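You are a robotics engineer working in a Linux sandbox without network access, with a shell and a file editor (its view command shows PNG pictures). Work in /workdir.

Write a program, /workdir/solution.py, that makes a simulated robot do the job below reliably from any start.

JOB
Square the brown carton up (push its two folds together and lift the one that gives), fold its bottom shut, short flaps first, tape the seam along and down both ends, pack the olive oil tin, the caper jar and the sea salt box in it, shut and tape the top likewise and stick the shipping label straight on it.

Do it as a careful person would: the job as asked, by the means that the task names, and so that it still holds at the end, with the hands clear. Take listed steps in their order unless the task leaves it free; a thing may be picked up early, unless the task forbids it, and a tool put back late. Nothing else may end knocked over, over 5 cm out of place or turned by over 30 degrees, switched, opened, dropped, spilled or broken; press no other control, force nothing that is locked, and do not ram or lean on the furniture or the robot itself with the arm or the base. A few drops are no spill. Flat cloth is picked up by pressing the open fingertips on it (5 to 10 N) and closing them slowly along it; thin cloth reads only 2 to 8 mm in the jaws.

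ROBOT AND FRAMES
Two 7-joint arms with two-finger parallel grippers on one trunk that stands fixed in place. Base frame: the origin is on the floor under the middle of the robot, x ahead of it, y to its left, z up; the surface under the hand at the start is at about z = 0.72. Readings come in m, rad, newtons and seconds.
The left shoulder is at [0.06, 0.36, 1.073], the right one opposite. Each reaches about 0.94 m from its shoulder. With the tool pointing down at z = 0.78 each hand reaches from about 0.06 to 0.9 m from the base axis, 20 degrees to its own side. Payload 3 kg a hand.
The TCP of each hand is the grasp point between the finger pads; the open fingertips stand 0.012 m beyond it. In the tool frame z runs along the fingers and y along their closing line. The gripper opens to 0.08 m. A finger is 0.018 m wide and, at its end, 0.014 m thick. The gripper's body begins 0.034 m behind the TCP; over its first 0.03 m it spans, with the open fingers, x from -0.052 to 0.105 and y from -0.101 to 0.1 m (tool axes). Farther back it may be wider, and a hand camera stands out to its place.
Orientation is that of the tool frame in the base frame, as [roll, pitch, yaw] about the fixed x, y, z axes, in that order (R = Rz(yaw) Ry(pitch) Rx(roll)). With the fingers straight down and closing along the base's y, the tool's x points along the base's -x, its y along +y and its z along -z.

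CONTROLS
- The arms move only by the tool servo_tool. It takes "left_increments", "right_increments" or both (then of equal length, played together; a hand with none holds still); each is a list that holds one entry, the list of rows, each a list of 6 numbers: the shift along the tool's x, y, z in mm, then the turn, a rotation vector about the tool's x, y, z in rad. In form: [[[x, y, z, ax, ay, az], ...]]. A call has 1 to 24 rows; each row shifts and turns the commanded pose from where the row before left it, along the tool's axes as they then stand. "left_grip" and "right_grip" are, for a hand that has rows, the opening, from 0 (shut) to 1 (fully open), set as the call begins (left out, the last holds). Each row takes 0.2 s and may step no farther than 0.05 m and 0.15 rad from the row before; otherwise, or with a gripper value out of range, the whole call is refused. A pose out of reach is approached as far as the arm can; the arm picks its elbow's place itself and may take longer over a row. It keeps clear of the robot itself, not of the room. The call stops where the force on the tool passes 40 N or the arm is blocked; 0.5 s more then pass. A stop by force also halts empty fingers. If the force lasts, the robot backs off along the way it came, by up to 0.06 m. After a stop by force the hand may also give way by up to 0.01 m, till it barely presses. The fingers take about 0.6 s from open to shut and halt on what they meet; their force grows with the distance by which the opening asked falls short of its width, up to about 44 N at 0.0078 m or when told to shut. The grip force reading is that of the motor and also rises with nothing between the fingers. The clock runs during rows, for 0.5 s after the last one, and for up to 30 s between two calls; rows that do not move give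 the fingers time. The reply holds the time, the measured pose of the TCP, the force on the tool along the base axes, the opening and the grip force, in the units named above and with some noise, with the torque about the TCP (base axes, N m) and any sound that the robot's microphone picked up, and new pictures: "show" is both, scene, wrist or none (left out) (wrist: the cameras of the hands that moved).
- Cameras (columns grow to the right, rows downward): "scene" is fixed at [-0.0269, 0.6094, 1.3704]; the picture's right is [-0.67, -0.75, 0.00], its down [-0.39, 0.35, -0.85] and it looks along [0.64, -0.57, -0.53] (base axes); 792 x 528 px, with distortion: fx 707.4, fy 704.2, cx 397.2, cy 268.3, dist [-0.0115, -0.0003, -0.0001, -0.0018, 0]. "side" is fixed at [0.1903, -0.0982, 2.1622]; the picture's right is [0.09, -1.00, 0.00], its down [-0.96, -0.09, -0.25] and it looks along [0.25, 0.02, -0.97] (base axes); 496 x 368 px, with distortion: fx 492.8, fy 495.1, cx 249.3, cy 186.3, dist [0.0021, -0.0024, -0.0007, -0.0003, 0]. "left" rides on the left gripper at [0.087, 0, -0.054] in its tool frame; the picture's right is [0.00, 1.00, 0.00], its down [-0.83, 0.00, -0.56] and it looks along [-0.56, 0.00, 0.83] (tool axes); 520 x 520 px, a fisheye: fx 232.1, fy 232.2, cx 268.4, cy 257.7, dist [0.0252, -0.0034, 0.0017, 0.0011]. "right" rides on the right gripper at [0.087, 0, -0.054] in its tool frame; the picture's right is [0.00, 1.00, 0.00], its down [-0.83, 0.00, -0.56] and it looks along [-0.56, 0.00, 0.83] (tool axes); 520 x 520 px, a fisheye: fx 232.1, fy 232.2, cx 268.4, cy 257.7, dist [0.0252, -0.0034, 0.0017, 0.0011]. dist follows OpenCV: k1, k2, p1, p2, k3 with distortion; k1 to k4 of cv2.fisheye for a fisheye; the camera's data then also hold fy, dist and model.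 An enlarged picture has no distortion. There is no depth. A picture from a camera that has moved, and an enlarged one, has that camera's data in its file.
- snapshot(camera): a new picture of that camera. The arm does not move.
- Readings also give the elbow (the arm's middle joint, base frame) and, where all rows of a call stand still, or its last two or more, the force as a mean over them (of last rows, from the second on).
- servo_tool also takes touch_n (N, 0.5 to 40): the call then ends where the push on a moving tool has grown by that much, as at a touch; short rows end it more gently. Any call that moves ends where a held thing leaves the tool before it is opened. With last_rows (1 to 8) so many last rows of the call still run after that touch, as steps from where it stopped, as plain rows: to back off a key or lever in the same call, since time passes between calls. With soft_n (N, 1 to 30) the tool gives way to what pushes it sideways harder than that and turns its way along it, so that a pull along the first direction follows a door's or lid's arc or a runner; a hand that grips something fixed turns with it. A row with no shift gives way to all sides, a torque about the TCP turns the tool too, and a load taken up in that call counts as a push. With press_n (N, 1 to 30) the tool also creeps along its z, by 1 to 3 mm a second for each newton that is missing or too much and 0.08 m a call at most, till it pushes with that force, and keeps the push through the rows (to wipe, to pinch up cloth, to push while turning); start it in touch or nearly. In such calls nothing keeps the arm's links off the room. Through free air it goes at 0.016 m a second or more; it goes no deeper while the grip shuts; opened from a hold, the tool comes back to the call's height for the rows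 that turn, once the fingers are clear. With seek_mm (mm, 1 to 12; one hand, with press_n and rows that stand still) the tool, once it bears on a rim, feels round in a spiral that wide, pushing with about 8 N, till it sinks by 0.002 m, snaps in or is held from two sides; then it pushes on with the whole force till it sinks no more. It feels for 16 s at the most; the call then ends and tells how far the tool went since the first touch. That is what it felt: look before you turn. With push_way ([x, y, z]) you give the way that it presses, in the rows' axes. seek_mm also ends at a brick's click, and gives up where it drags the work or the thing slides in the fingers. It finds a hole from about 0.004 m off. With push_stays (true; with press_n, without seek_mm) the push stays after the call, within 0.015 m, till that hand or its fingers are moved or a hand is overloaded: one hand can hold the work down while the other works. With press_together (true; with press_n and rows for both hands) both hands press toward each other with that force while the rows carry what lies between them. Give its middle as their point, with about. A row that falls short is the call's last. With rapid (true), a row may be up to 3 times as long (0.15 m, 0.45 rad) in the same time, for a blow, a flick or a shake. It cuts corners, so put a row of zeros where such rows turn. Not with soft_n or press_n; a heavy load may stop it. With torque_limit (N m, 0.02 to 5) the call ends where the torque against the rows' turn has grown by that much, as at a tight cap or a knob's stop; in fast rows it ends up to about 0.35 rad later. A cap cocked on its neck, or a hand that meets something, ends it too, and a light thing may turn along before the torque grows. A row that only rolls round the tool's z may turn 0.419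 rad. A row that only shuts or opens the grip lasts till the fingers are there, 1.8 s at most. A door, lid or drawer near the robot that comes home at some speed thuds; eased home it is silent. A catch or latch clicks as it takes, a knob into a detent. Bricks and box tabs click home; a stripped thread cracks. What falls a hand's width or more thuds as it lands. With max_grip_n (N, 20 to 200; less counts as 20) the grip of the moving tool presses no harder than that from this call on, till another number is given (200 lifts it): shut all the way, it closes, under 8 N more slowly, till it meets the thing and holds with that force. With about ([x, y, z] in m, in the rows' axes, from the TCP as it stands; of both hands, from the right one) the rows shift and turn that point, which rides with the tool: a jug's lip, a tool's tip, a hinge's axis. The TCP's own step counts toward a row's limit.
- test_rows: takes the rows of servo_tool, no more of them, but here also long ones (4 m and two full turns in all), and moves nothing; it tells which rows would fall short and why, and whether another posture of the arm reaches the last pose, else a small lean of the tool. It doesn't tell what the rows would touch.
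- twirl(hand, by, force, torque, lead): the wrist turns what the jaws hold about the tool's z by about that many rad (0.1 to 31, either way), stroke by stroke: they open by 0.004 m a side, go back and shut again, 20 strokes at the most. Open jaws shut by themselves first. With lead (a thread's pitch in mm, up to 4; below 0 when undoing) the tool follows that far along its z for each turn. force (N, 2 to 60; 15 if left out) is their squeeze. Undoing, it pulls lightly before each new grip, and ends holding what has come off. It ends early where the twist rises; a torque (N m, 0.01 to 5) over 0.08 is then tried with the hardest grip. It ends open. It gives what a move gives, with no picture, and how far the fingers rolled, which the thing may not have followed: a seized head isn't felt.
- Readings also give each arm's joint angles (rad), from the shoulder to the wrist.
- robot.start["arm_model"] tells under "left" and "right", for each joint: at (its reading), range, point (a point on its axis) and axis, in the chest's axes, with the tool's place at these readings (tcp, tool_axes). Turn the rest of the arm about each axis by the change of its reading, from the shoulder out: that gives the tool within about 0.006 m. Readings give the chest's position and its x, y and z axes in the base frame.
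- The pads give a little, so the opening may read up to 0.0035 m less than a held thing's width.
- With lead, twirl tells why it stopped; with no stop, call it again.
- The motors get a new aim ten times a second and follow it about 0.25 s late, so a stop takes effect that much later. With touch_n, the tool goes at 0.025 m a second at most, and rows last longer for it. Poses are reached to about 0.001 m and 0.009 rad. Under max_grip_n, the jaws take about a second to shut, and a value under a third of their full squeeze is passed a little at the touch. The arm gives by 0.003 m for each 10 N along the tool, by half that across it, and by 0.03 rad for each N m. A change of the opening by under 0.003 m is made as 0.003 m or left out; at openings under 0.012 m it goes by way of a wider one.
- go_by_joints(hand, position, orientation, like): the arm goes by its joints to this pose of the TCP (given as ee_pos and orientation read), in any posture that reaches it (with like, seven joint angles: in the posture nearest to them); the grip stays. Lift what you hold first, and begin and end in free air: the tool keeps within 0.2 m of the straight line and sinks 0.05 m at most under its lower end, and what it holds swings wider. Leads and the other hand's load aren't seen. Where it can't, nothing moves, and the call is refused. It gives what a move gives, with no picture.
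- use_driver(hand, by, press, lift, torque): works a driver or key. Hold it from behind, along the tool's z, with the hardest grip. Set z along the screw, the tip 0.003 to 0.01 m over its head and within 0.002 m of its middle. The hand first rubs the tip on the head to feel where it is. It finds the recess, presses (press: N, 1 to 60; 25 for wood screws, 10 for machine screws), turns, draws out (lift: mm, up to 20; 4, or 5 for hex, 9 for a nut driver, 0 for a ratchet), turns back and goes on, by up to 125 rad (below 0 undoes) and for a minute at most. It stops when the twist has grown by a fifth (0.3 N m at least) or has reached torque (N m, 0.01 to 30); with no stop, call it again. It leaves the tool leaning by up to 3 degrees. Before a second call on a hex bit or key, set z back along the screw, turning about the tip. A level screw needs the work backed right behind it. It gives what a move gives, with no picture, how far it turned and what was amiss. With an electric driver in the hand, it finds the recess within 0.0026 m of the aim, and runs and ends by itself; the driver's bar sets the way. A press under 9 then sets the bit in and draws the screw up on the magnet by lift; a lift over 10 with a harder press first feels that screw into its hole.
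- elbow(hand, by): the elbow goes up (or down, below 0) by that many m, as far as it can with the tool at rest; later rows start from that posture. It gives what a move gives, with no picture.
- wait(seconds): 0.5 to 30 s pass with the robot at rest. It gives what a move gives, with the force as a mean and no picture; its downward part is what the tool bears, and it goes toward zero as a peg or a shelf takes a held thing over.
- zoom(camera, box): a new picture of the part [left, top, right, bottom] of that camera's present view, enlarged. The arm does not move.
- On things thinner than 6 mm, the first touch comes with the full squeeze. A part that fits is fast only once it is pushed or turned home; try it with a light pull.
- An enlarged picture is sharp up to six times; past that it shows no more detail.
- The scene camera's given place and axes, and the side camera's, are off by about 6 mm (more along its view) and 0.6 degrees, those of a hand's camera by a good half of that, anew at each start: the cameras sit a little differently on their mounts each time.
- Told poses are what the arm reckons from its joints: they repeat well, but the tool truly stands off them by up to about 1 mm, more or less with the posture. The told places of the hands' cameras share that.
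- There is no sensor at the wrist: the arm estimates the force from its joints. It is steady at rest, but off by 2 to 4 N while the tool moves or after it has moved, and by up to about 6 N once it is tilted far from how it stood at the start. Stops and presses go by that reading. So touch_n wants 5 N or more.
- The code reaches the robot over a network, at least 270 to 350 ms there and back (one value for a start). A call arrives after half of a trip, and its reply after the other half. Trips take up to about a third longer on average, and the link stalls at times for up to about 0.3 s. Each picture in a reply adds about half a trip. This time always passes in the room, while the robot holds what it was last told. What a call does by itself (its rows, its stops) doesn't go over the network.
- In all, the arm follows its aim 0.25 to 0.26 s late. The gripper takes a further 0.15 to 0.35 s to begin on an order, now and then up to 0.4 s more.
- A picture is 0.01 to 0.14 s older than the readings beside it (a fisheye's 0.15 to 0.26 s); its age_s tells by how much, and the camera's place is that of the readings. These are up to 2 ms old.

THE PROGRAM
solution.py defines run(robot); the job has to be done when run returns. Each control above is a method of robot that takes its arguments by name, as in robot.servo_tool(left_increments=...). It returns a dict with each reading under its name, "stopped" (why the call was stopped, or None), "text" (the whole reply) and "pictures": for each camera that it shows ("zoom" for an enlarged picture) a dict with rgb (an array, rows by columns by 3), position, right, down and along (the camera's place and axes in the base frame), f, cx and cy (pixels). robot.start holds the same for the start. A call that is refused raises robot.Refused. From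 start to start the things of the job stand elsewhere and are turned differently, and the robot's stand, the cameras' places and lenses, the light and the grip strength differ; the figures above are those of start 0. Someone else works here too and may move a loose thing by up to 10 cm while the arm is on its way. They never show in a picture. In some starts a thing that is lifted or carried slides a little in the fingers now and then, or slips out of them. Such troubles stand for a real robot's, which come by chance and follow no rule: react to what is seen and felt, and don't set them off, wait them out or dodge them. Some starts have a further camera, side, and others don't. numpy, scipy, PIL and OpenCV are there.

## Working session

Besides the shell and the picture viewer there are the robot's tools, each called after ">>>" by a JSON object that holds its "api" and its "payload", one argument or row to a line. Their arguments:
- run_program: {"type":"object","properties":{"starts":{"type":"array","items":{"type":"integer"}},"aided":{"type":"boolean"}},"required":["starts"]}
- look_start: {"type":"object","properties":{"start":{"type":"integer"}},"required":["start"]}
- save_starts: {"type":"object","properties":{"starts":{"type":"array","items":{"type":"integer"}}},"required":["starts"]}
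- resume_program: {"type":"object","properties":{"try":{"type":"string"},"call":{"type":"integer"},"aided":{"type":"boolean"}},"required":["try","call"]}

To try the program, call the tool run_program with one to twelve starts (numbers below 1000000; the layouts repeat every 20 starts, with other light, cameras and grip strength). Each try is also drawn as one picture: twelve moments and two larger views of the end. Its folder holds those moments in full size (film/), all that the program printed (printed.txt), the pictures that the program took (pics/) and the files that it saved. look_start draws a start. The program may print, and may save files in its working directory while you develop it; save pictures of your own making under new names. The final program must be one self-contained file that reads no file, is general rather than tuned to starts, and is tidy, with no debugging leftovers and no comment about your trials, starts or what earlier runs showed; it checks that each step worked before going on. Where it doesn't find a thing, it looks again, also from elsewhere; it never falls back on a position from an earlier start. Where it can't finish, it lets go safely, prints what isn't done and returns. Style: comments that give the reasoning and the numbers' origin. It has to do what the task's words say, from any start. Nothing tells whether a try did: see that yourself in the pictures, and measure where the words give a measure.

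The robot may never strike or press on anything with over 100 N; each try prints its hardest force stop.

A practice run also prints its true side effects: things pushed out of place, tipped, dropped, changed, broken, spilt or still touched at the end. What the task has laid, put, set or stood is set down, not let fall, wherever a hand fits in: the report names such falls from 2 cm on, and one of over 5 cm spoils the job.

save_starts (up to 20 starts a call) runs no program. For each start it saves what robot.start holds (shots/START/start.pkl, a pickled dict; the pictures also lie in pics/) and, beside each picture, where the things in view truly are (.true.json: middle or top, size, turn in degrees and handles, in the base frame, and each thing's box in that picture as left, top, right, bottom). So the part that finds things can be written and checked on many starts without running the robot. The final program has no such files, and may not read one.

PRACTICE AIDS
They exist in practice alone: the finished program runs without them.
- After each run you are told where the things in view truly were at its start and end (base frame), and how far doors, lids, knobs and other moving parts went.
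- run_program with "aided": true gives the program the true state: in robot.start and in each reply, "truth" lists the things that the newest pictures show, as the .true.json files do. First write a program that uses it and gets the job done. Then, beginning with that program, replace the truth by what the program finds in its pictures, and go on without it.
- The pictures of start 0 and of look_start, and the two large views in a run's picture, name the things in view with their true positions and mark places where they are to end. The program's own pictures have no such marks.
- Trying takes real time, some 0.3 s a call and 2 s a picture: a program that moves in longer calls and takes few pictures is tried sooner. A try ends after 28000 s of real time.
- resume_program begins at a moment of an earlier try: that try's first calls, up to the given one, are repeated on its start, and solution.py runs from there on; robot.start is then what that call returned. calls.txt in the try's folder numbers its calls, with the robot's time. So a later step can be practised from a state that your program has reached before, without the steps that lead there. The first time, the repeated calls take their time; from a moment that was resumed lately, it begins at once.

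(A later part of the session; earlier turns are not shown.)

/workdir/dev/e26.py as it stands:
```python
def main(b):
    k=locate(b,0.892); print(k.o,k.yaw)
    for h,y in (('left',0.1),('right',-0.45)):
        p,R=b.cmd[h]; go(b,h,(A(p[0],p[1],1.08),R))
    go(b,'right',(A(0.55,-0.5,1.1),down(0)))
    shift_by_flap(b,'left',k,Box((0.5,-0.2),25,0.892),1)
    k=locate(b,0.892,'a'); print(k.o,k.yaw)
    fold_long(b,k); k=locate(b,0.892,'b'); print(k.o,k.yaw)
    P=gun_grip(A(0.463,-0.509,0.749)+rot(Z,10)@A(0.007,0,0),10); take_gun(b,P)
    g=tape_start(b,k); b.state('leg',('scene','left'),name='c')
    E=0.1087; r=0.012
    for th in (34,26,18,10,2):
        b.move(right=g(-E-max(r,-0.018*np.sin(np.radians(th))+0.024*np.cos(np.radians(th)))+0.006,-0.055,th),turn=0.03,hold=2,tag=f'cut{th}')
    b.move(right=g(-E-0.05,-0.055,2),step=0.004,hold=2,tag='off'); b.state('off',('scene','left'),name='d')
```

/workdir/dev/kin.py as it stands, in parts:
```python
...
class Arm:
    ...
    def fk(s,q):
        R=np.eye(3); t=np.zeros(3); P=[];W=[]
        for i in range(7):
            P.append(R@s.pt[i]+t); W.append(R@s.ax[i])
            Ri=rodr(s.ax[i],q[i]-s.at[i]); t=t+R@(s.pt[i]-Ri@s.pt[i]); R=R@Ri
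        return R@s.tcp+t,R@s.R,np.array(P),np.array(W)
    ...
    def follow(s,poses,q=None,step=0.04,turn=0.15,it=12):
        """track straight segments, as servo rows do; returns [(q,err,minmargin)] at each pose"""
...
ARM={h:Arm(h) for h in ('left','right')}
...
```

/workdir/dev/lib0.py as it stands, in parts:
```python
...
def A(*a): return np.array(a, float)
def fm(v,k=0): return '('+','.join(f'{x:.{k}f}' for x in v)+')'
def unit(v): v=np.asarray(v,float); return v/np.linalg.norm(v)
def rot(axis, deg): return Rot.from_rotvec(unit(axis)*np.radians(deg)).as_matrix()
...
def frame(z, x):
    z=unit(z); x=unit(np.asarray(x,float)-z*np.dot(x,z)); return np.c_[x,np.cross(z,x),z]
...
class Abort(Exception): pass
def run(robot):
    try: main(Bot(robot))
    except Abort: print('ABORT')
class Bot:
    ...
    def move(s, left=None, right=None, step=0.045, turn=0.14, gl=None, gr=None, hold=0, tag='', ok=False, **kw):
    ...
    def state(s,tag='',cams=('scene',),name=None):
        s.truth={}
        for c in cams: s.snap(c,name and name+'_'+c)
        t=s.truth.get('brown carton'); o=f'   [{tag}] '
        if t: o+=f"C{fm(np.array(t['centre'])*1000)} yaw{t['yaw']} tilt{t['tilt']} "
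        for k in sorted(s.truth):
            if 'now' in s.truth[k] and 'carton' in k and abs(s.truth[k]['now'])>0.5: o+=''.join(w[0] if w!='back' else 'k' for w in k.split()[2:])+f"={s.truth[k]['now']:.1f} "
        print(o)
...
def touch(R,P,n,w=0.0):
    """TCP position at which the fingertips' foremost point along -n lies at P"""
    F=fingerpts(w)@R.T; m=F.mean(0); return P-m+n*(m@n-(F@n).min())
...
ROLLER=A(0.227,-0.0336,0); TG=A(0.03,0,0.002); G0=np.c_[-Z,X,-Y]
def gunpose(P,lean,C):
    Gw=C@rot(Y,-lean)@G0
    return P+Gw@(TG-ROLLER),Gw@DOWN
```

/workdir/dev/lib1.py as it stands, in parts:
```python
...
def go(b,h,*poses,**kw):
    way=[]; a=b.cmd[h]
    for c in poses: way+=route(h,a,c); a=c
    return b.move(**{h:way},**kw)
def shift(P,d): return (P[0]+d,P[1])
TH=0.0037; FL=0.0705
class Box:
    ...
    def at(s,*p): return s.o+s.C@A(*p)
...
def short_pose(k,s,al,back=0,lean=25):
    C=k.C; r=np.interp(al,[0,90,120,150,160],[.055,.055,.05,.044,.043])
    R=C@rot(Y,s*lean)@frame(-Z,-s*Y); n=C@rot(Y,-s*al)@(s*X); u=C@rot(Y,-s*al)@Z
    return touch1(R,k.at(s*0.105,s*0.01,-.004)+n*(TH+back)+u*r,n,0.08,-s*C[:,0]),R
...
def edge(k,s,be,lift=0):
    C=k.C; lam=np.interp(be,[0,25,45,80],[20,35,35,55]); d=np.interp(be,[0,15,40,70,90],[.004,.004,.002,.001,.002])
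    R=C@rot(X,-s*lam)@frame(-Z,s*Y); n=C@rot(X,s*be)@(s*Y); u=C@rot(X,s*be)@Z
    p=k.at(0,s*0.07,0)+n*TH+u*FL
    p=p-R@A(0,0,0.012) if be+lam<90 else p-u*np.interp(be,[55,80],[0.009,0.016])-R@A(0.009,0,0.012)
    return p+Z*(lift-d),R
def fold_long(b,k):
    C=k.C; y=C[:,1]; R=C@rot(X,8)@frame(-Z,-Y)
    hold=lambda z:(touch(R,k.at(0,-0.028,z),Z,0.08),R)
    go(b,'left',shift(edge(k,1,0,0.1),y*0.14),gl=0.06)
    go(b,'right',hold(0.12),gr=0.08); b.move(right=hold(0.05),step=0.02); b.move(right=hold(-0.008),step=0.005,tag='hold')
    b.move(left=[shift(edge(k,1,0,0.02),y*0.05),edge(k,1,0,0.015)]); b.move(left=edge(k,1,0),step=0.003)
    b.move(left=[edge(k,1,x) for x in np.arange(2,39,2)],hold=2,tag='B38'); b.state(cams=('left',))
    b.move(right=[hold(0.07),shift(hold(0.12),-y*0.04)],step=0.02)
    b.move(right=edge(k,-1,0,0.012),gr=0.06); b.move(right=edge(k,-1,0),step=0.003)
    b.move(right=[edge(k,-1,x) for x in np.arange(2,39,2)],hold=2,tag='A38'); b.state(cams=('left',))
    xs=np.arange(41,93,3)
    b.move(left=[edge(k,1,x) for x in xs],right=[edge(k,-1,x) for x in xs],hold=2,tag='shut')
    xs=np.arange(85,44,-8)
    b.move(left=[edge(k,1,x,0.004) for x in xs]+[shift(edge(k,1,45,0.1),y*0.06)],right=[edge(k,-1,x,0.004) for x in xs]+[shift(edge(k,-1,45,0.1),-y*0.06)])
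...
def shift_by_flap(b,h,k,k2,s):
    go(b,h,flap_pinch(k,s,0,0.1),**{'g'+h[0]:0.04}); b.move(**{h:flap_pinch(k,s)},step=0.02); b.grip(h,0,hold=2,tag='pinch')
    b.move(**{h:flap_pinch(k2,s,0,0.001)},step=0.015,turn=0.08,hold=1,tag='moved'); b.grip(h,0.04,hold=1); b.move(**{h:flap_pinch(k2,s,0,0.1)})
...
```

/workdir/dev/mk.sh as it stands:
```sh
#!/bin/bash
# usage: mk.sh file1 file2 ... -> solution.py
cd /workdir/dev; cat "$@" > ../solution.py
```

```bash
cd /workdir/dev
cat > s1.py <<'E'
from kin import *
from lib0 import gunpose,ROLLER,TG,G0
import lib0
print=builtins.print
a=ARM['right']; print(a.lim.T); print(a.at); 
p,R,P,W=a.fk(a.at); print(p,P,W,sep='\n')
a=ARM['left']; print(a.lim.T); p,R,P,W=a.fk(a.at); print(p,P,W,sep='\n')
E
python3 s1.py; grep -h "\[ *-\?[0-9]" ../runs/030*/log.txt | head
```

```text
[[-2.8623 -1.7279 -2.8623  0.1047 -2.8623 -0.576  -3.6477]
 [ 2.8623  1.7279  2.8623  3.0369  2.8623  3.1241  2.0769]]
[ 0.1791  0.129   0.0972  2.0003 -0.0148  1.0133  0.2836]
[ 0.6182 -0.2037  1.0355]
[[ 0.06   -0.36    1.073 ]
 [ 0.06   -0.36    1.073 ]
 [ 0.1    -0.3528  1.3864]
 [ 0.1787 -0.3304  1.3758]
 [ 0.5338 -0.2283  1.2425]
 [ 0.5338 -0.2283  1.2425]
 [ 0.6182 -0.2037  1.1355]]
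[[ 0.      0.      1.    ]
 [-0.1782  0.984   0.    ]
 [ 0.1266  0.0229  0.9917]
 [-0.272   0.9622  0.0125]
 [ 0.8145  0.2371 -0.5294]
 [-0.2795  0.9601 -0.0001]
 [-0.0004 -0.0002 -1.    ]]
[[-2.8623 -1.7279 -2.8623  0.1047 -2.8623 -0.576  -3.6477]
 [ 2.8623  1.7279  2.8623  3.0369  2.8623  3.1241  2.0769]]
[0.5163 0.3047 1.0536]
[[ 0.06    0.36    1.073 ]
 [ 0.06    0.36    1.073 ]
 [-0.016   0.3628  1.3797]
 [ 0.0635  0.3532  1.3995]
 [ 0.4288  0.3137  1.2607]
 [ 0.4288  0.3137  1.2607]
 [ 0.5163  0.3047  1.1536]]
[[ 0.      0.     -1.    ]
 [ 0.0367  0.9993  0.    ]
 [ 0.2405 -0.0088 -0.9706]
 [ 0.1147  0.9932  0.0194]
 [-0.8359  0.086   0.542 ]
 [ 0.1023  0.9948 -0.0001]
 [ 0.0003  0.0001  1.    ]]
[-0.166 -0.649  0.07   3.03   1.571  1.628  0.232]
```

```bash
cd /workdir/dev; cat > aik.py <<'E'
"""analytic IK (all postures) + capsule model, physical Franka conventions inside; q in reading conventions outside"""
from kin import *
print=builtins.print
SH={'right':A(0.06,-0.36,1.073),'left':A(0.06,0.36,1.073)}
def nrm(v): return v/np.linalg.norm(v,axis=-1,keepdims=True)
def dot(a,b): return (a*b).sum(-1)
def ang(a,b,ax): return np.arctan2(dot(np.cross(a,b),ax),dot(a,b))
LIM=ARM['right'].lim
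L1=np.hypot(.316,.0825); L2=np.hypot(.384,.0825); B1=np.arctan2(.0825,.316); B2=np.arctan2(.0825,.384)
def sols(h,p,R,n=90):
    sg=1 if h=='right' else -1; lim=ARM[h].lim
    q7=np.linspace(lim[6,0],lim[6,1],n); z=R[:,2]; S=SH[h]
    th=-sg*q7
    x6=(-R[:,0])*np.cos(th)[:,None]+np.cross(z,-R[:,0])*np.sin(th)[:,None]   # from wrist point to flange axis
    Pw=p-0.207*z-0.088*x6; a6=np.cross(x6,z)
    d=np.linalg.norm(Pw-S,axis=1); u=(Pw-S)/d[:,None]
    with np.errstate(invalid='ignore'):
        gw=np.arccos((d*d+L2*L2-L1*L1)/(2*d*L2)); gs=np.arccos((d*d+L1*L1-L2*L2)/(2*d*L1))
        g=gw+B2; up_=u-a6*dot(u,a6)[:,None]; m=np.linalg.norm(up_,axis=1); up_/=m[:,None]; e=np.arccos(np.cos(g)/m)
    out=[]
    for s in (1,-1):
        a5=up_*np.cos(e)[:,None]+s*np.cross(a6,up_)*np.sin(e)[:,None]
        v=-nrm(a5-u*dot(a5,u)[:,None]); a4=np.cross(v,u)
        t=gs+B1; a3=u*np.cos(t)[:,None]+v*np.sin(t)[:,None]; El=S+L1*(u*np.cos(gs)[:,None]+v*np.sin(gs)[:,None])
        q4=t+g; q6=ang(a5,np.broadcast_to(z,a5.shape),a6); q6=(q6+1.8)%(2*np.pi)-1.8; q5=ang(a4,a6,a5)
        for s2 in (1,-1):
            q2=s2*np.arccos(a3[:,2]); q1=np.arctan2(s2*a3[:,1],s2*a3[:,0]); a2=np.c_[-np.sin(q1),np.cos(q1),0*q1]; q3=ang(a2,a4,a3)
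            q=np.c_[sg*q1,q2,sg*q3,q4,sg*q5,q6,q7]; out.append(np.c_[q,El])
    o=np.vstack(out); o=o[~np.isnan(o).any(1)]
    mg=np.minimum(o[:,:7]-lim[:,0],lim[:,1]-o[:,:7]).min(1)
    return o[mg>0,:7],o[mg>0,7:],mg[mg>0]
def caps(h,q):
    p,R,P,W=ARM[h].fk(q); sg=1 if h=='right' else -1; S=SH[h]; a3=sg*W[2]; a4=W[3]; a5=sg*W[4]; a6=W[5]; z=R[:,2]; w=P[4]; E=P[3]; x,y=R[:,0],R[:,1]
    f=p-0.207*z; bl=unit(-x+y) 
    return dict(base=(S-Z*0.3,S-Z*0.1,.075),sh=(S-W[1]*.06,S+W[1]*.06,.06),upper=(S+a3*.1,S+a3*.25,.06),elbow=(E-a4*.06,E+a4*.06,.06),fore=(w-a5*.33,w-a5*.22,.06),
      strut=(w-a5*.2+a6*.07,w-a5*.05+a6*.085,.028),cheek=(w-a6*.0,w+a6*.075,.055),l6=(f-z*.035,f+z*.09,.048),
      hand=(p-z*.07-y*.075,p-z*.07+y*.075,.035),cam=(p+x*.087-z*.054,p+x*.035-z*.115,.02))
def segd(a,b,c,d):
    t=np.linspace(0,1,12)[:,None]; P=a+(b-a)*t; v=d-c; s=np.clip((P-c)@v/(v@v),0,1)[:,None]; return np.linalg.norm(P-c-s*v,axis=1).min()
def gap(ql,qr):
    Lc,Rc=caps('left',ql),caps('right',qr)
    return min((segd(*a[:2],*b[:2])-a[2]-b[2],i+'/'+j) for i,a in Lc.items() for j,b in Rc.items())
def selfgap(h,q):
    c=caps(h,q); return min((segd(*c[i][:2],*c[j][:2])-c[i][2]-c[j][2],i+'/'+j) for i in ('cheek','l6','hand','cam') for j in ('base','sh','upper'))
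def best(h,p,R):
    q,E,m=sols(h,p,R)
    if not len(q): return None,-1
    i=np.argmax(E[:,2]+np.minimum(m,0.25)*0.5-0.002*np.abs(q[:,[0,2,4]]).sum(1)); return q[i],m[i]
if __name__=='__main__':
    for h in ARM:
        a=ARM[h]; p,R=a.fk(a.at)[:2]; q,E,m=sols(h,p,R,400); i=np.abs(q-a.at).sum(1).argmin(); print(q[i],a.at,len(q))
        q0=np.array([.3,.5,.4,2.2,.9,1.3,-.5]); p,R=a.fk(q0)[:2]; q,E,m=sols(h,p,R,400); i=np.abs(q-q0).sum(1).argmin(); print(q[i])
E
python3 aik.py
```

```text
[ 0.017  -0.2433  0.0997  2.386   0.0287  0.9982  0.097 ] [ 0.0368 -0.2429  0.0806  2.386   0.0232  0.9981  0.1012] 253
[ 0.3236  0.4956  0.3757  2.1988  0.9093  1.3084 -0.5056]
[ 0.1815  0.129   0.0948  2.0002 -0.0144  1.0135  0.2835] [ 0.1791  0.129   0.0972  2.0003 -0.0148  1.0133  0.2836] 211
[ 0.3247  0.4956  0.3745  2.1986  0.9095  1.3089 -0.5056]
```

```bash
cd /workdir/dev; cat > s2.py <<'E'
from aik import *
exec(open('lib0.py').read().split("def run(robot)")[0].split('_LOG=[]')[0]); from lib0 import touch,touch1,up,gunpose,ROLLER,TG,G0,T
exec(open('lib1.py').read())
def fol(h,poses): return ARM[h].follow(poses)[-1][0]
if __name__=='__main__':
  for c,yaw,d in (((.5,-.2),0,-.043),((.5,-.2),12,-.024),((.5,-.2),25,0.002),((.5,-.2),45,.026),((.5,-.1),12,-.048),((.5,-.1),25,-.028),((.5,-.1),45,.012)):
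    k=Box(c,yaw,0.892); C=k.C; y=C[:,1]; R=C@rot(X,8)@frame(-Z,-Y)
    hold=(touch(R,k.at(0,-0.028,-.008),Z,0.08),R); e=shift(edge(k,1,0),y*d)
    ql,qr=fol('left',[e]),fol('right',[hold]); print(c,yaw,gap(ql,qr),gap(best('left',*e)[0],best('right',*hold)[0]),fm(ql,2),fm(best('left',*e)[0],2))
  E=0.1087; r=0.012
  for top in (0.896,0.826):
   for c in ((.45,-.2),(.5,-.2),(.5,-.3),(.55,-.2),(.5,-.1),(.55,-.1)):
    s=''
    for yaw in range(-105,106,15):
        k=Box(c,yaw,top); g=lambda x,z,lean:gunpose(k.at(x,0,z),lean,k.C)
        ms=[]
        for P in (g(E+r,-.055,-10),g(E,r,0),g(0.03,r,0),g(-.04,r,15),g(-E,r,40),g(-E-r,-.055,44),g(-E-0.02,-.055,10)):
            q,El,m=sols('right',*P)
            ok=[(mm) for qq,ee,mm in sorted(zip(q,El,m),key=lambda t:-t[2])[:40:3] if selfgap('right',qq)[0]>0.01 and ee[2]>0.95]
            ms.append(max(ok) if ok else 0)
        s+=f' {yaw}:{min(ms)*100:.0f}'
    print(top,c,s)
E
python3 s2.py
```

```text
(0.5, -0.2) 0 (np.float64(0.0012990390439312285), 'hand/cheek') (np.float64(0.0011455623623937913), 'hand/cheek') (0.46,0.44,0.41,1.87,0.11,0.61,-0.84) (0.84,0.41,-0.00,1.85,0.39,0.65,-1.01)
(0.5, -0.2) 12 (np.float64(0.0027137211979302786), 'l6/cheek') (np.float64(0.003005755730749314), 'l6/cheek') (0.46,0.37,0.41,1.99,0.07,0.51,-0.59) (0.82,0.34,0.04,1.98,0.31,0.54,-0.75)
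(0.5, -0.2) 25 (np.float64(0.00048241083233852705), 'l6/cheek') (np.float64(0.0014703884130294262), 'l6/cheek') (0.46,0.28,0.41,2.13,-0.02,0.42,-0.27) (0.86,0.26,0.02,2.12,0.20,0.43,-0.43)
(0.5, -0.2) 45 (np.float64(-0.0011714813453080966), 'l6/cheek') (np.float64(-0.002385200644160805), 'l6/cheek') (0.45,0.21,0.47,2.22,-0.34,0.40,0.40) (0.84,0.19,0.09,2.23,-0.17,0.38,0.28)
(0.5, -0.1) 12 (np.float64(0.0010082241806297562), 'hand/cheek') (np.float64(-0.0013193451915706547), 'hand/cheek') (0.42,0.22,0.35,2.17,0.27,0.49,-0.83) (0.61,0.21,0.16,2.17,0.34,0.50,-0.88)
(0.5, -0.1) 25 (np.float64(0.0021499535698656716), 'hand/cheek') (np.float64(0.0004092960502013118), 'l6/cheek') (0.42,0.15,0.35,2.28,0.19,0.40,-0.53) (0.53,0.15,0.24,2.28,0.23,0.40,-0.56)
(0.5, -0.1) 45 (np.float64(0.0027560521090549198), 'l6/cheek') (np.float64(-0.0020800699531328196), 'l6/cheek') (0.37,0.03,0.43,2.45,-0.07,0.31,0.08) (0.30,0.04,0.50,2.45,-0.07,0.31,0.08)
0.896 (0.45, -0.2)  -105:0 -90:0 -75:0 -60:0 -45:0 -30:0 -15:0 0:0 15:0 30:46 45:67 60:87 75:72 90:63 105:49
0.896 (0.5, -0.2)  -105:6 -90:0 -75:0 -60:0 -45:0 -30:0 -15:0 0:0 15:30 30:55 45:78 60:70 75:63 90:52 105:37
0.896 (0.5, -0.3)  -105:0 -90:0 -75:0 -60:0 -45:0 -30:0 -15:2 0:23 15:47 30:70 45:83 60:72 75:58 90:43 105:44
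0.896 (0.55, -0.2)  -105:15 -90:0 -75:0 -60:0 -45:0 -30:15 -15:15 0:5 15:39 30:66 45:43 60:0 75:0 90:0 105:0
0.896 (0.5, -0.1)  -105:24 -90:8 -75:0 -60:0 -45:0 -30:0 -15:15 0:18 15:9 30:44 45:70 60:43 75:0 90:0 105:0
0.896 (0.55, -0.1)  -105:33 -90:3 -75:0 -60:0 -45:0 -30:5 -15:26 0:21 15:23 30:56 45:0 60:0 75:0 90:0 105:0
0.826 (0.45, -0.2)  -105:0 -90:0 -75:0 -60:0 -45:5 -30:0 -15:0 0:0 15:24 30:48 45:68 60:79 75:75 90:71 105:57
0.826 (0.5, -0.2)  -105:14 -90:0 -75:0 -60:0 -45:1 -30:0 -15:1 0:0 15:33 30:58 45:68 60:57 75:50 90:50 105:44
0.826 (0.5, -0.3)  -105:0 -90:0 -75:0 -60:7 -45:0 -30:0 -15:2 0:25 15:50 30:72 45:71 60:65 75:65 90:51 105:52
0.826 (0.55, -0.2)  -105:25 -90:0 -75:0 -60:0 -45:0 -30:19 -15:7 0:11 15:43 30:59 45:0 60:0 75:0 90:0 105:0
0.826 (0.5, -0.1)  -105:23 -90:21 -75:0 -60:0 -45:0 -30:4 -15:18 0:13 15:14 30:48 45:58 60:0 75:0 90:0 105:0
0.826 (0.55, -0.1)  -105:34 -90:16 -75:0 -60:0 -45:0 -30:12 -15:27 0:16 15:29 30:51 45:0 60:0 75:0 90:0 105:0
```

```bash
cd /workdir/dev; cat > s3.py <<'E'
from s2 import *
E=0.1087; r=0.012
def G(l,rr):
    ql,ml=best('left',*l); qr,mr=best('right',*rr)
    if ql is None or qr is None: return -0.999
    if min(ml,mr)<0.08: return -0.888
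    return min(gap(ql,qr)[0],selfgap('left',ql)[0],selfgap('right',qr)[0])
def holdp(k,s,z=-0.008):
    R=k.C@rot(X,-s*8)@frame(-Z,s*Y); return touch(R,k.at(0,s*0.028,z),Z,0.08),R
def both(k):
    Rl=k.C@rot(Y,-25)@frame(-Z,-X); return touch(Rl,k.at(-0.085,0,TH),Z,0.05),Rl
def side(k):
    Rl=k.C@rot(X,-40)@frame(-Z,Y); return touch(Rl,k.at(0,0.055,TH),Z,0.08),Rl
g=lambda k,x,z,lean:gunpose(k.at(x,0,z+TH),lean,k.C)
PH=dict(
 shortLn=lambda k:[(short_pose(k,-1,a),short_pose(k,1,a)) for a in (0,60,130)],
 shortRn=lambda k:[(short_pose(k,1,a),short_pose(k,-1,a)) for a in (0,60,130)],
 holdR=lambda k:[(edge(k,1,a),holdp(k,-1)) for a in (0,20,38)],
 holdL=lambda k:[(holdp(k,1),edge(k,-1,a)) for a in (0,20,38)],
 edgeLR=lambda k:[(edge(k,1,38),edge(k,-1,0)),(edge(k,1,45),edge(k,-1,45)),(edge(k,1,90),edge(k,-1,90))],
 start=lambda k:[(both(k),g(k,E+r,-.055,-10)),(both(k),g(k,0.05,r,0))],
 side=lambda k:[(side(k),g(k,0.05,r,0)),(side(k),g(k,-0.04,r,15)),(side(k),g(k,-E-r,-.055,44))])
if __name__=='__main__':
 for top in (0.892,0.821):
  for c in ((.45,-.2),(.5,-.2),(.5,-.3),(.5,-.1)):
    print(top,c,'yaw     '+''.join(f'{y:6d}' for y in (-30,-15,0,12,25,35,45,60,90)))
    for n,f in PH.items():
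        print(f'{n:>26s}',''.join(f'{min(G(*x) for x in f(Box(c,yaw,top)))*1000:6.0f}' for yaw in (-30,-15,0,12,25,35,45,60,90)))
  break
E
python3 s3.py
```

```text
0.892 (0.45, -0.2) yaw        -30   -15     0    12    25    35    45    60    90
                   shortLn     69    69    48    -0    -7    19    -6  -999  -999
                   shortRn   -999  -999  -999  -999    54    61    69  -888    69
                     holdR     40    40    28    18    -0   -17   -26   -32   -46
                     holdL     39    39    39    33    26    22    20    21    29
                    edgeLR     69    69    69    69    69    69    69    69    25
                     start    103   103    99    83    51    24    12   -23  -999
                      side   -999  -999  -999  -888    20    53   107   107    77
0.892 (0.5, -0.2) yaw        -30   -15     0    12    25    35    45    60    90
                   shortLn     69    69    37     8    -0    -8     7  -999  -999
                   shortRn   -999  -999  -999  -999    69    69    69    69    69
                     holdR     40    40    28    18    -0   -17   -26   -32   -44
                     holdL     39    39    39    33    26    22    20    21    34
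                    edgeLR     70    70    70    69    69    70    69    69    29
                     start    103   103   103    79    27   -15   -48   -73  -999
                      side   -888     6  -999    46   102   144   152   110    42
0.892 (0.5, -0.3) yaw        -30   -15     0    12    25    35    45    60    90
                   shortLn     69    56     3     2    21  -999  -999  -999  -999
                   shortRn   -999  -999  -999  -999  -999  -999    69    69    69
                     holdR     40    31    18    -0   -17   -29   -32   -27   -54
                     holdL     39    39    33    26    21    20    21    28    26
                    edgeLR     70    70    70    70    69    70    69    69    29
                     start    103   103    62    41     2  -999  -999  -999  -999
                      side   -888  -888  -888    78   135   152   151   107    28
0.892 (0.5, -0.1) yaw        -30   -15     0    12    25    35    45    60    90
                   shortLn     69    69    46   -10   -30   -40   -33   -53  -999
                   shortRn   -999  -999  -999  -999    69    69    69    69    69
                     holdR     40    40    40    28    18    -0   -12   -29   -34
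                     holdL     39    39    39    39    37    30    24    20    28
                    edgeLR     69    69    69    69    69    70    69    69    30
                     start    103   103   102    91     4   -27   -64   -88  -999
                      side   -888  -888    54  -888    76   128   127   152    19
```

```bash
cd /workdir/dev; cat > s4.py <<'E'
from s3 import *
def G2(l,rr):
    ql,ml=best('left',*l); qr,mr=best('right',*rr)
    if ql is None or qr is None: return -0.099,0
    return min(gap(ql,qr)[0],selfgap('left',ql)[0],selfgap('right',qr)[0]),min(ml,mr)
PH['shortRn']=lambda k:[(short_pose(k,1,a,bk),short_pose(k,-1,a,bk)) for a,bk in ((0,0.02),(60,0),(130,0))]
for top in (0.892,0.821):
  for c in ((.45,-.2),(.48,-.2),(.52,-.2),(.48,-.15),(.48,-.25),(.55,-.25)):
    print(top,c,'yaw    '+''.join(f'{y:8d}' for y in (20,25,30,35,45,60)))
    for n in ('shortRn','holdL','start','side'):
        f=PH[n]; o=[np.min([G2(*x) for x in f(Box(c,yaw,top))],0) for yaw in (20,25,30,35,45,60)]
        print(f'{n:>26s}',''.join(f'{a*1000:5.0f}/{b*100:<2.0f}' for a,b in o))
E
python3 s4.py
```

```text
0.892 (0.45, -0.2) yaw          20      25      30      35      45      60
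                   shortRn    31/8    34/9    43/11   56/14   69/15   69/3 
                     holdL    30/50   26/54   24/58   22/62   20/70   21/79
                     start    71/26   51/26   38/26   24/26   12/26  -23/26
                      side     2/14   20/22   73/28   53/27  107/26  107/26
0.892 (0.48, -0.2) yaw          20      25      30      35      45      60
                   shortRn   -99/0    63/16   69/19   69/22   69/15   69/10
                     holdL    30/60   26/64   24/68   22/72   20/80   21/90
                     start    59/26   33/26   15/26    2/26  -18/26  -51/19
                      side    36/21   82/29   62/32  125/30  152/32  107/26
0.892 (0.52, -0.2) yaw          20      25      30      35      45      60
                   shortRn   -99/0   -99/0   -99/0    69/23   69/15   69/22
                     holdL    30/73   26/78   24/82   22/86   20/94   21/103
                     start    19/32  -17/26  -13/26  -36/26  -69/26  -99/0 
                      side    83/31  122/40  134/37  152/35  152/35  114/39
0.892 (0.48, -0.15) yaw          20      25      30      35      45      60
                   shortRn    69/19   69/20   69/21   69/23   69/20   69/8 
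                     holdL    33/62   30/66   29/69   24/74   22/82   20/94
                     start    64/26   23/26   34/26    7/26  -27/26  -66/26
                      side    52/14   44/24   97/32   87/25  152/25  152/37
0.892 (0.48, -0.25) yaw          20      25      30      35      45      60
                   shortRn   -99/0   -99/0    69/19   69/18   69/10   69/15
                     holdL    26/60   24/64   22/68   21/72   20/79   23/88
                     start    49/26   32/26   18/26    6/26  -18/26  -99/0 
                      side    65/29   95/38  104/38  143/37  121/51  114/39
0.892 (0.55, -0.25) yaw          20      25      30      35      45      60
                   shortRn   -99/0   -99/0   -99/0   -99/0    69/16   69/32
                     holdL    26/84   24/88   22/93   21/97   20/97   23/96
                     start   -24/39  -56/32  -59/26  -80/26  -99/0   -99/0 
                      side   141/47  152/56  152/48  152/45  152/46   88/58
0.821 (0.45, -0.2) yaw          20      25      30      35      45      60
                   shortRn    29/3    28/4    16/7    10/11   34/21   69/20
                     holdL    24/47   22/51   22/54   21/58   20/66   23/75
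                     start    77/26   83/26   74/26   68/26   37/26   12/19
                      side    35/17   52/25   73/33   96/27  100/22  152/34
0.821 (0.48, -0.2) yaw          20      25      30      35      45      60
                   shortRn   -99/0    53/12   34/15   31/19   63/25   69/13
                     holdL    24/57   24/60   22/64   21/68   20/76   23/86
                     start    71/26   79/26   59/26   43/26    5/26  -24/19
                      side    65/24   82/33  102/42  125/39  107/26  152/34
0.821 (0.52, -0.2) yaw          20      25      30      35      45      60
                   shortRn   -99/0   -99/0    56/13   66/25   69/26   69/25
                     holdL    26/70   24/74   22/78   21/83   20/90   23/96
                     start    61/26   28/26    2/26   -2/26  -47/26  -99/0 
                      side   105/34  122/44  141/53  144/61  107/26  152/36
0.821 (0.48, -0.15) yaw          20      25      30      35      45      60
                   shortRn    69/13   61/17   69/17   50/19   58/25   69/24
                     holdL    29/58   26/62   24/67   22/71   21/78   21/90
                     start    85/26   77/26   46/26   48/26    9/26  -40/26
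                      side    70/19   80/26   97/35  116/28  140/29   91/26
0.821 (0.48, -0.25) yaw          20      25      30      35      45      60
                   shortRn   -99/0   -99/0    21/16   35/21   69/25   69/18
                     holdL    22/57   21/61   21/64   20/68   21/75   25/84
                     start    76/26   57/26   34/26   44/26   18/26  -99/0 
                      side    73/32   95/41  118/26  142/25  152/29  107/26
0.821 (0.55, -0.25) yaw          20      25      30      35      45      60
                   shortRn   -99/0   -99/0   -99/0   -99/0    69/22   69/26
                     holdL    24/81   22/85   21/85   20/85   20/85   25/84
                     start    13/32  -19/26  -30/26  -56/26  -99/0   -99/0 
                      side   141/50  152/53  152/36  152/34  152/35  110/32
```

```bash
cd /workdir/dev
python3 - <<'E'
s=open('lib1.py').read()
a=s.index("def fold_long"); b=s.index("    xs=np.arange(41,93,3)")
s=s[:a]+'''def fold_long(b,k):
    C=k.C; y=C[:,1]; R=C@rot(X,-8)@frame(-Z,Y)
    hold=lambda z:(touch(R,k.at(0,0.028,z),Z,0.08),R)
    go(b,'right',shift(edge(k,-1,0,0.1),-y*0.14),gr=0.06)
    go(b,'left',hold(0.12),gl=0.08); b.move(left=hold(0.05),step=0.02); b.move(left=hold(-0.008),step=0.005,tag='hold')
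    b.move(right=[shift(edge(k,-1,0,0.02),-y*0.05),edge(k,-1,0,0.015)]); b.move(right=edge(k,-1,0),step=0.003)
    b.move(right=[edge(k,-1,x) for x in np.arange(2,39,2)],hold=2,tag='B38'); b.state(cams=('left',))
    b.move(left=[hold(0.07),shift(hold(0.12),y*0.04)],step=0.02)
    b.move(left=edge(k,1,0,0.012),gl=0.06); b.move(left=edge(k,1,0),step=0.003)
    b.move(left=[edge(k,1,x) for x in np.arange(2,39,2)],hold=2,tag='A38'); b.state(cams=('left',))
'''+s[b:]
open('lib1.py','w').write(s)
E
sed -i 's/Box((0.5,-0.2),25,0.892)/Box((0.49,-0.2),24,0.892)/' e26.py; ./mk.sh lib0.py lib1.py e26.py
```

```text
(no output)
```

>>> {"api": "resume_program", "payload": {
  "try": "024_start5",
  "call": 51,
  "aided": true
}}

```text
start 5: the program ran to its end; ended at 257 s after 63 calls; force stops 0; side effects: order back bottom is still touched; order gun is still touched; picture: runs/036_start5/film.png
truly, at the start (base frame, m): brown carton middle [0.518, -0.125, 0.722], turned -90.0 degrees; olive oil tin middle [0.422, 0.16, 0.74], turned -38.0 degrees; brown carton inside top [0.473, -0.125, 0.793], turned -90.0 degrees; caper jar middle [0.596, 0.136, 0.753], turned -19.0 degrees; sea salt box middle [0.755, 0.088, 0.74], turned -99.0 degrees; shipping label middle [0.743, -0.045, 0.795], turned -90.0 degrees; brown carton back top flap middle [0.604, -0.265, 0.731], turned to 0.0 degrees (shut 90.0, open 0.0); brown carton back wall middle [0.518, -0.265, 0.731], turned to 178.0 degrees (shut 90.0, open 0.0); brown carton front top flap middle [0.604, -0.125, 0.722], turned to 0.0 degrees (shut 90.0, open 0.0); green lid middle [0.513, 0.265, 0.732], turned -90.0 degrees; brown carton right top flap middle [0.6, -0.3, 0.724], turned to -0.0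 degrees (shut 90.0, open 0.0); brown carton left top flap middle [0.6, -0.09, 0.728], turned to 0.0 degrees (shut 90.0, open 0.0); blue lid middle [0.598, 0.265, 0.732], turned -90.0 degrees; brown carton right wall middle [0.518, -0.3, 0.724], turned to 2.0 degrees (shut 90.0, open 0.0); brown carton left wall middle [0.518, -0.09, 0.728], turned to 2.0 degrees (shut 90.0, open 0.0); black lid middle [0.428, 0.265, 0.732], turned -90.0 degrees
truly, at the end (base frame, m): brown carton middle [0.547, -0.235, 0.841], turned 37.0 degrees; olive oil tin middle [0.422, 0.16, 0.74], turned -38.0 degrees; brown carton inside top [0.503, -0.178, 0.886], turned 37.0 degrees; caper jar middle [0.596, 0.136, 0.753], turned -19.0 degrees; sea salt box middle [0.755, 0.088, 0.74], turned -99.0 degrees; shipping label middle [0.743, -0.045, 0.795], turned -90.0 degrees; brown carton back bottom flap middle [0.487, -0.145, 0.892], turned to 90.3 degrees (shut 90.0, open 0.0); brown carton back wall middle [0.465, -0.117, 0.841], turned to 92.8 degrees (shut 90.0, open 0.0); red tape gun middle [0.386, -0.243, 0.984], turned 74.0 degrees; brown carton left bottom flap middle [0.45, -0.22, 0.888], turned to 90.0 degrees (shut 90.0, open 0.0); brown carton front bottom flap middle [0.525, -0.206, 0.892], turned to 90.3 degrees (shut 90.0, open 0.0); brown carton right bottom flap middle [0.562, -0.132, 0.888], turned to 90.0 degrees (shut 90.0, open 0.0); brown carton back top flap middle [0.465, -0.116, 0.755], turned to -0.9 degrees (shut 90.0, open 0.0); brown carton left top flap middle [0.421, -0.24, 0.759], turned to 0.0 degrees (shut 90.0, open 0.0); brown carton front top flap middle [0.547, -0.235, 0.755], turned to 0.6 degrees (shut 90.0, open 0.0); label feeder middle [0.769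, -0.045, 0.757], turned -90.0 degrees
truly, parts that move: brown carton back top flap turns from 90 (shut) to 0 (open) degrees: 0 at the start, -1 to 2.6 on the way, -0.9 at the end; brown carton back wall turns from 90 (shut) to 0 (open) degrees: 178 at the start, 91.6 to 178 on the way, 92.8 at the end; brown carton front top flap turns from 90 (shut) to 0 (open) degrees: 0 at the start, -0.7 to 1.4 on the way, 0.6 at the end; brown carton right top flap turns from 90 (shut) to 0 (open) degrees: -0 at the start, -0 to -0 on the way, -0 at the end; brown carton left top flap turns from 90 (shut) to 0 (open) degrees: 0 at the start, 0 to 0 on the way, 0 at the end; brown carton right wall turns from 90 (shut) to 0 (open) degrees: 2 at the start, 2 to 88.4 on the way, 87.2 at the end; brown carton left wall turns from 90 (shut) to 0 (open) degrees: 2 at the start, 2 to 88.4 on the way, 87.2 at the end; brown carton left bottom flap turns from 90 (shut) to 0 (open) degrees: 78.2 at the start, 78.1 to 96.2 on the way, 90 at the end
```

```bash
cd /workdir; dev/L
```

```text
/workdir/runs/036_start5
   [loc] C(474,-265,841) yaw-3.0 tilt90 kw=92.8 ftf=1.0 lbf=78.2 lw=87.2 rbf=89.1 rw=87.2 
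[ 0.481  -0.1935  0.892 ] -3.0
#8 pinch l p(485,-121,945) e(0,0,0) a0.3 F(2.0,-2.7,-0.8) o3.2
#9 moved l p(461,-134,946) e(0,0,1) a0.5 F(0.8,0.0,-0.5) o3.2
   [loc] C(515,-265,841) yaw24.0 tilt90 kw=92.8 lbf=78.1 lw=87.2 rbf=89.1 rw=87.2 
[ 0.489 -0.198  0.892] 24.0
#17 hold l p(477,-171,898) e(-0,0,1) a0.3 F(2.0,-0.7,2.0) o80.0
#20 B38 r p(505,-230,960) e(1,1,3) a0.4 F(-0.5,0.6,11.4) o60.2
   [] C(515,-262,841) yaw24.0 tilt90 ktf=2.6 kw=92.6 fbf=36.3 ftf=-0.7 lbf=96.2 lw=87.4 rbf=95.2 rw=87.4 
#25 A38 l p(473,-164,960) e(-1,1,3) a0.4 F(0.4,0.0,6.7) o60.2
   [] C(517,-265,841) yaw23.0 tilt90 kbf=35.8 kw=91.6 fbf=38.5 ftf=1.4 lbf=87.3 lw=88.4 rbf=87.1 rw=88.4 
#27 shut l p(480,-179,909) e(-1,1,3) a0.1 F(1.6,-1.9,5.5) o60.2
#27 shut r p(499,-216,908) e(2,0,2) a0.2 F(0.9,0.5,8.9) o60.2
   [loc] C(516,-265,841) yaw24.0 tilt90 kbf=45.3 ktf=0.7 kw=92.7 fbf=46.1 ftf=1.1 lbf=88.5 lw=87.3 rbf=88.5 rw=87.3 
[ 0.49  -0.198  0.892] 24.0
#34 gun r p(501,-502,750) e(1,1,-1) a0.2 F(-2.5,0.6,3.0) o22.1
#37 work r p(619,-502,1111) e(-0,0,0) a0.7 F(0.7,-0.7,-3.1) o22.1
#40 holdboth l p(407,-235,909) e(-1,-1,5) a0.1 F(0.4,-2.7,11.4) o49.0
#41 work r p(687,-111,1174) e(-1,1,-0) a0.3 F(0.8,-2.8,-4.2) o22.1
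#43 on r p(657,-125,1030) e(1,1,1) a1.6 F(3.4,-0.3,-2.7) o22.1
#45 top r p(566,-165,1102) e(-1,1,1) a0.2 F(1.7,0.1,5.3) o22.1
    ['heard: rip']
   [] C(516,-265,841) yaw24.0 tilt90 kbf=90.3 ktf=1.2 kw=92.8 fbf=90.3 ftf=0.8 lbf=90.0 lw=87.2 rbf=90.0 
    ['heard: rip']
#49 side l p(464,-141,908) e(-0,0,2) a0.1 F(2.4,-1.3,4.7) o80.0
#51 edge r p(299,-285,1075) e(-0,0,-1) a0.4 F(-1.3,-1.0,2.9) o22.1
    ['heard: rip, rip']
#53 leg r p(283,-293,1004) e(-0,-0,-1) a1.0 F(-1.7,-1.0,-1.9) o22.1
[-0.349 -0.058 -0.091  2.73   0.766  1.916 -0.428]
   [leg] C(519,-264,841) yaw25.0 tilt90 kbf=90.3 ktf=0.6 kw=92.8 fbf=90.3 lbf=90.0 lw=87.2 rbf=90.0 rw=87.2 
#56 cut34 r p(310,-280,1022) e(-1,0,-1) a1.2 F(-0.9,-2.5,-3.2) o22.1
#57 cut26 r p(332,-270,1032) e(-2,-0,-0) a1.4 F(-3.6,-3.5,1.4) o22.1
#58 cut18 r p(353,-260,1039) e(-2,-0,0) a1.4 F(-4.5,-2.9,3.6) o22.1
#59 cut10 r p(375,-251,1042) e(-2,-0,2) a1.4 F(-6.2,-5.6,8.1) o22.1
#60 cut2 r p(398,-241,1045) e(-2,-0,6) a1.6 F(-8.2,-7.6,26.4) o23.0
#61 off r p(370,-253,1038) e(-0,0,-1) a0.3 F(2.0,-0.4,-2.4) o22.1
   [off] C(547,-235,841) yaw37.0 tilt90 kbf=90.3 ktf=-0.9 kw=92.8 fbf=90.3 lbf=90.0 lw=87.2 rbf=90.0 rw=87.2 
```

```bash
cd /workdir; dev/M 2 780 c_scene c_left d_scene d_left
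```

```text
(no output)
```

View /tmp/a.jpg

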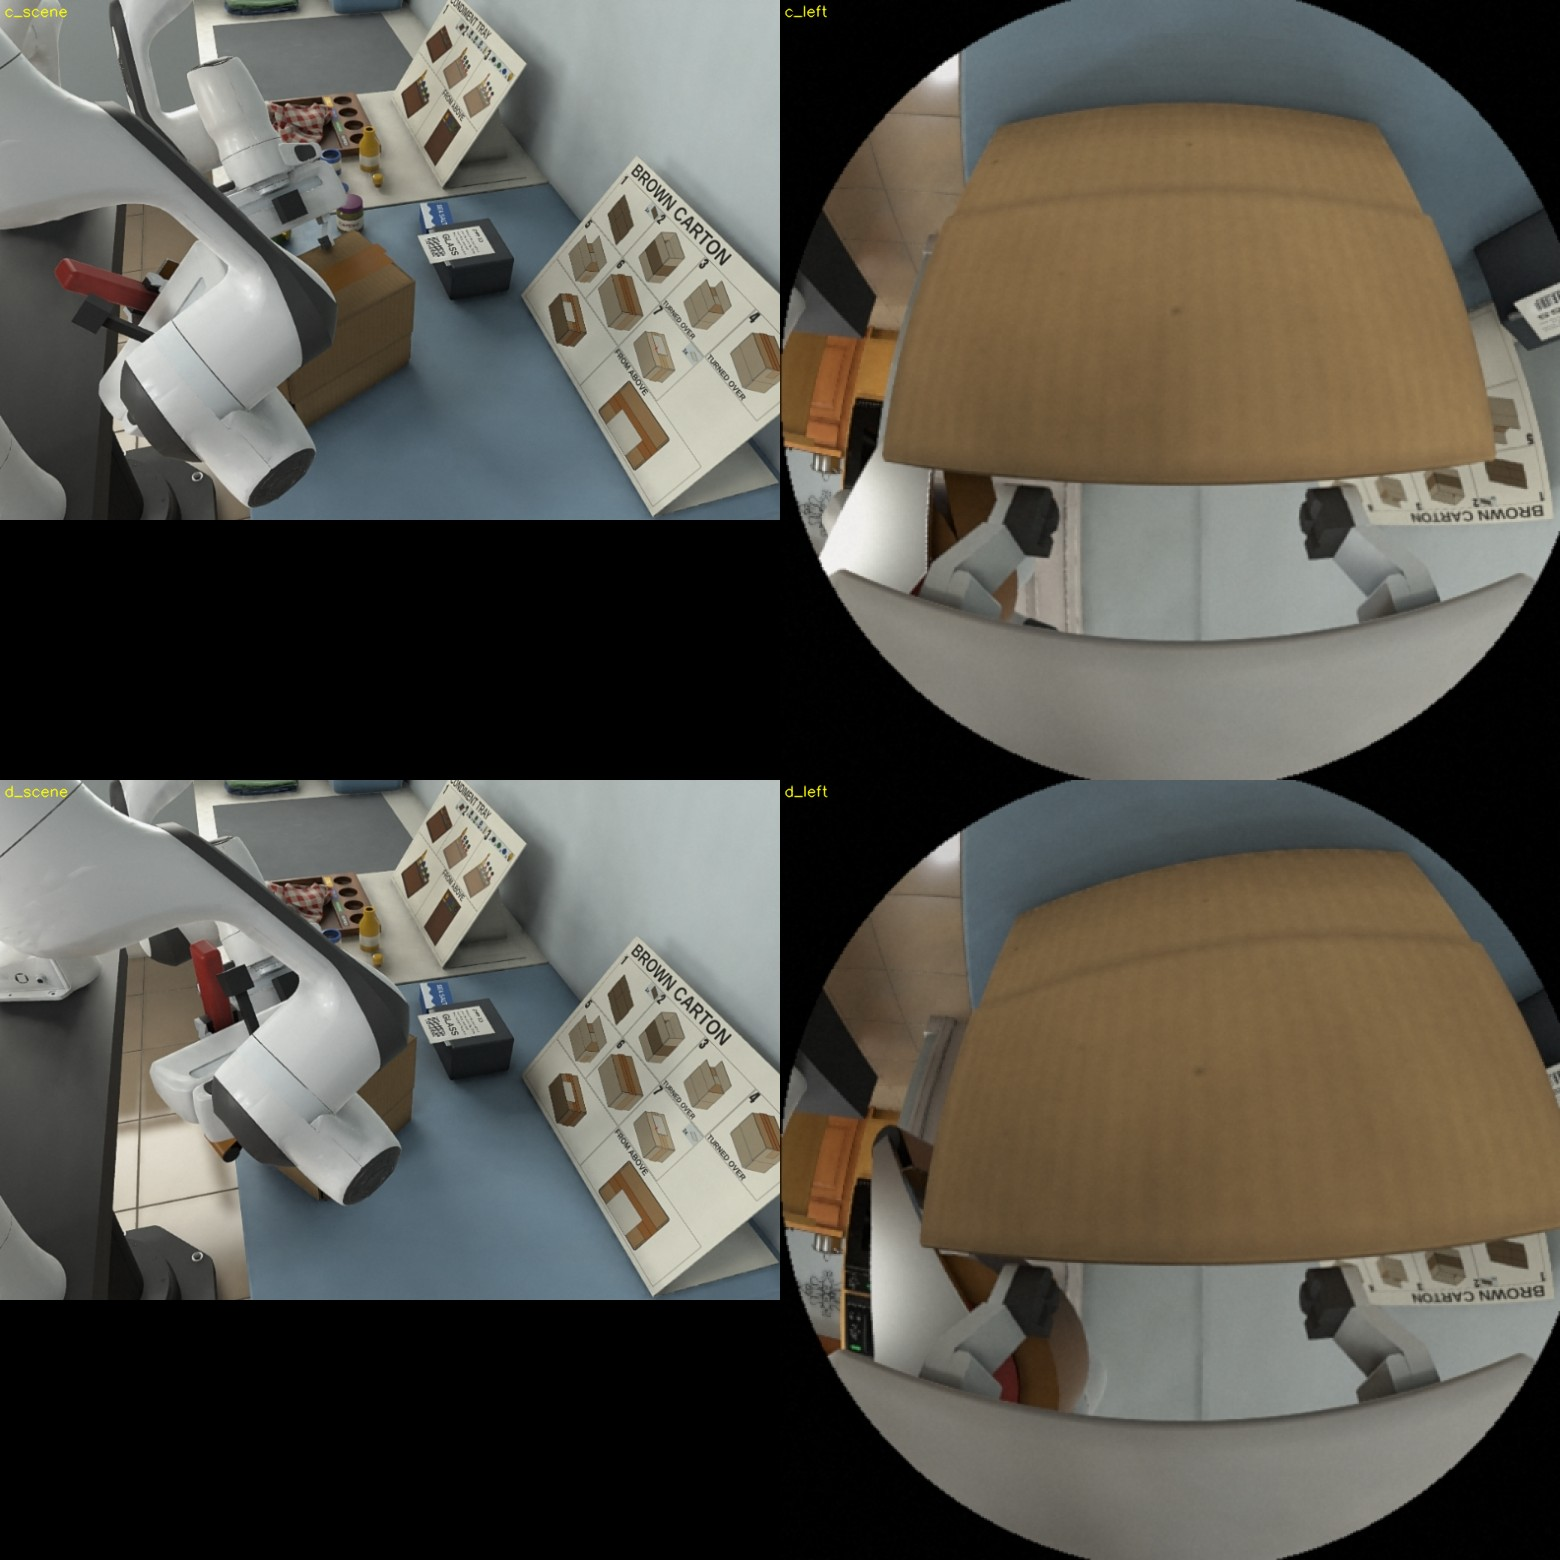

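```bash
cd /workdir; for r in 002 003 004 005 006 007; do echo $r $(ls runs/${r}_*/*.png | xargs -n1 basename | tr '\n' ' '); done; dev/M 3 520 film/* ; ls runs/036_start5/film
```

```text
002 film.png gun.png leafA.png leafB.png rz.png
003 film.png g1.png g1z.png g2z.png g3z.png g4z.png l1z.png l2z.png
004 a0_scene.png a10_scene.png a20_scene.png a40_scene.png a60_scene.png film.png rel_scene.png
005 film.png
006 a20_scene.png a40_scene.png a60_scene.png film.png rel_scene.png
007 film.png lift.png roll0.png roll1.png roll2.png roll3.png touch.png up.png w0.png w1.png work.png
00_100s.png
01_108s.png
02_122s.png
03_123s.png
04_140s.png
05_156s.png
06_173s.png
07_195s.png
08_222s.png
09_234s.png
10_256s.png
11_257s.png
```

```bash
cd /workdir; dev/M @3 2 700 g1z g2z g3z g4z
```

```text
(no output)
```

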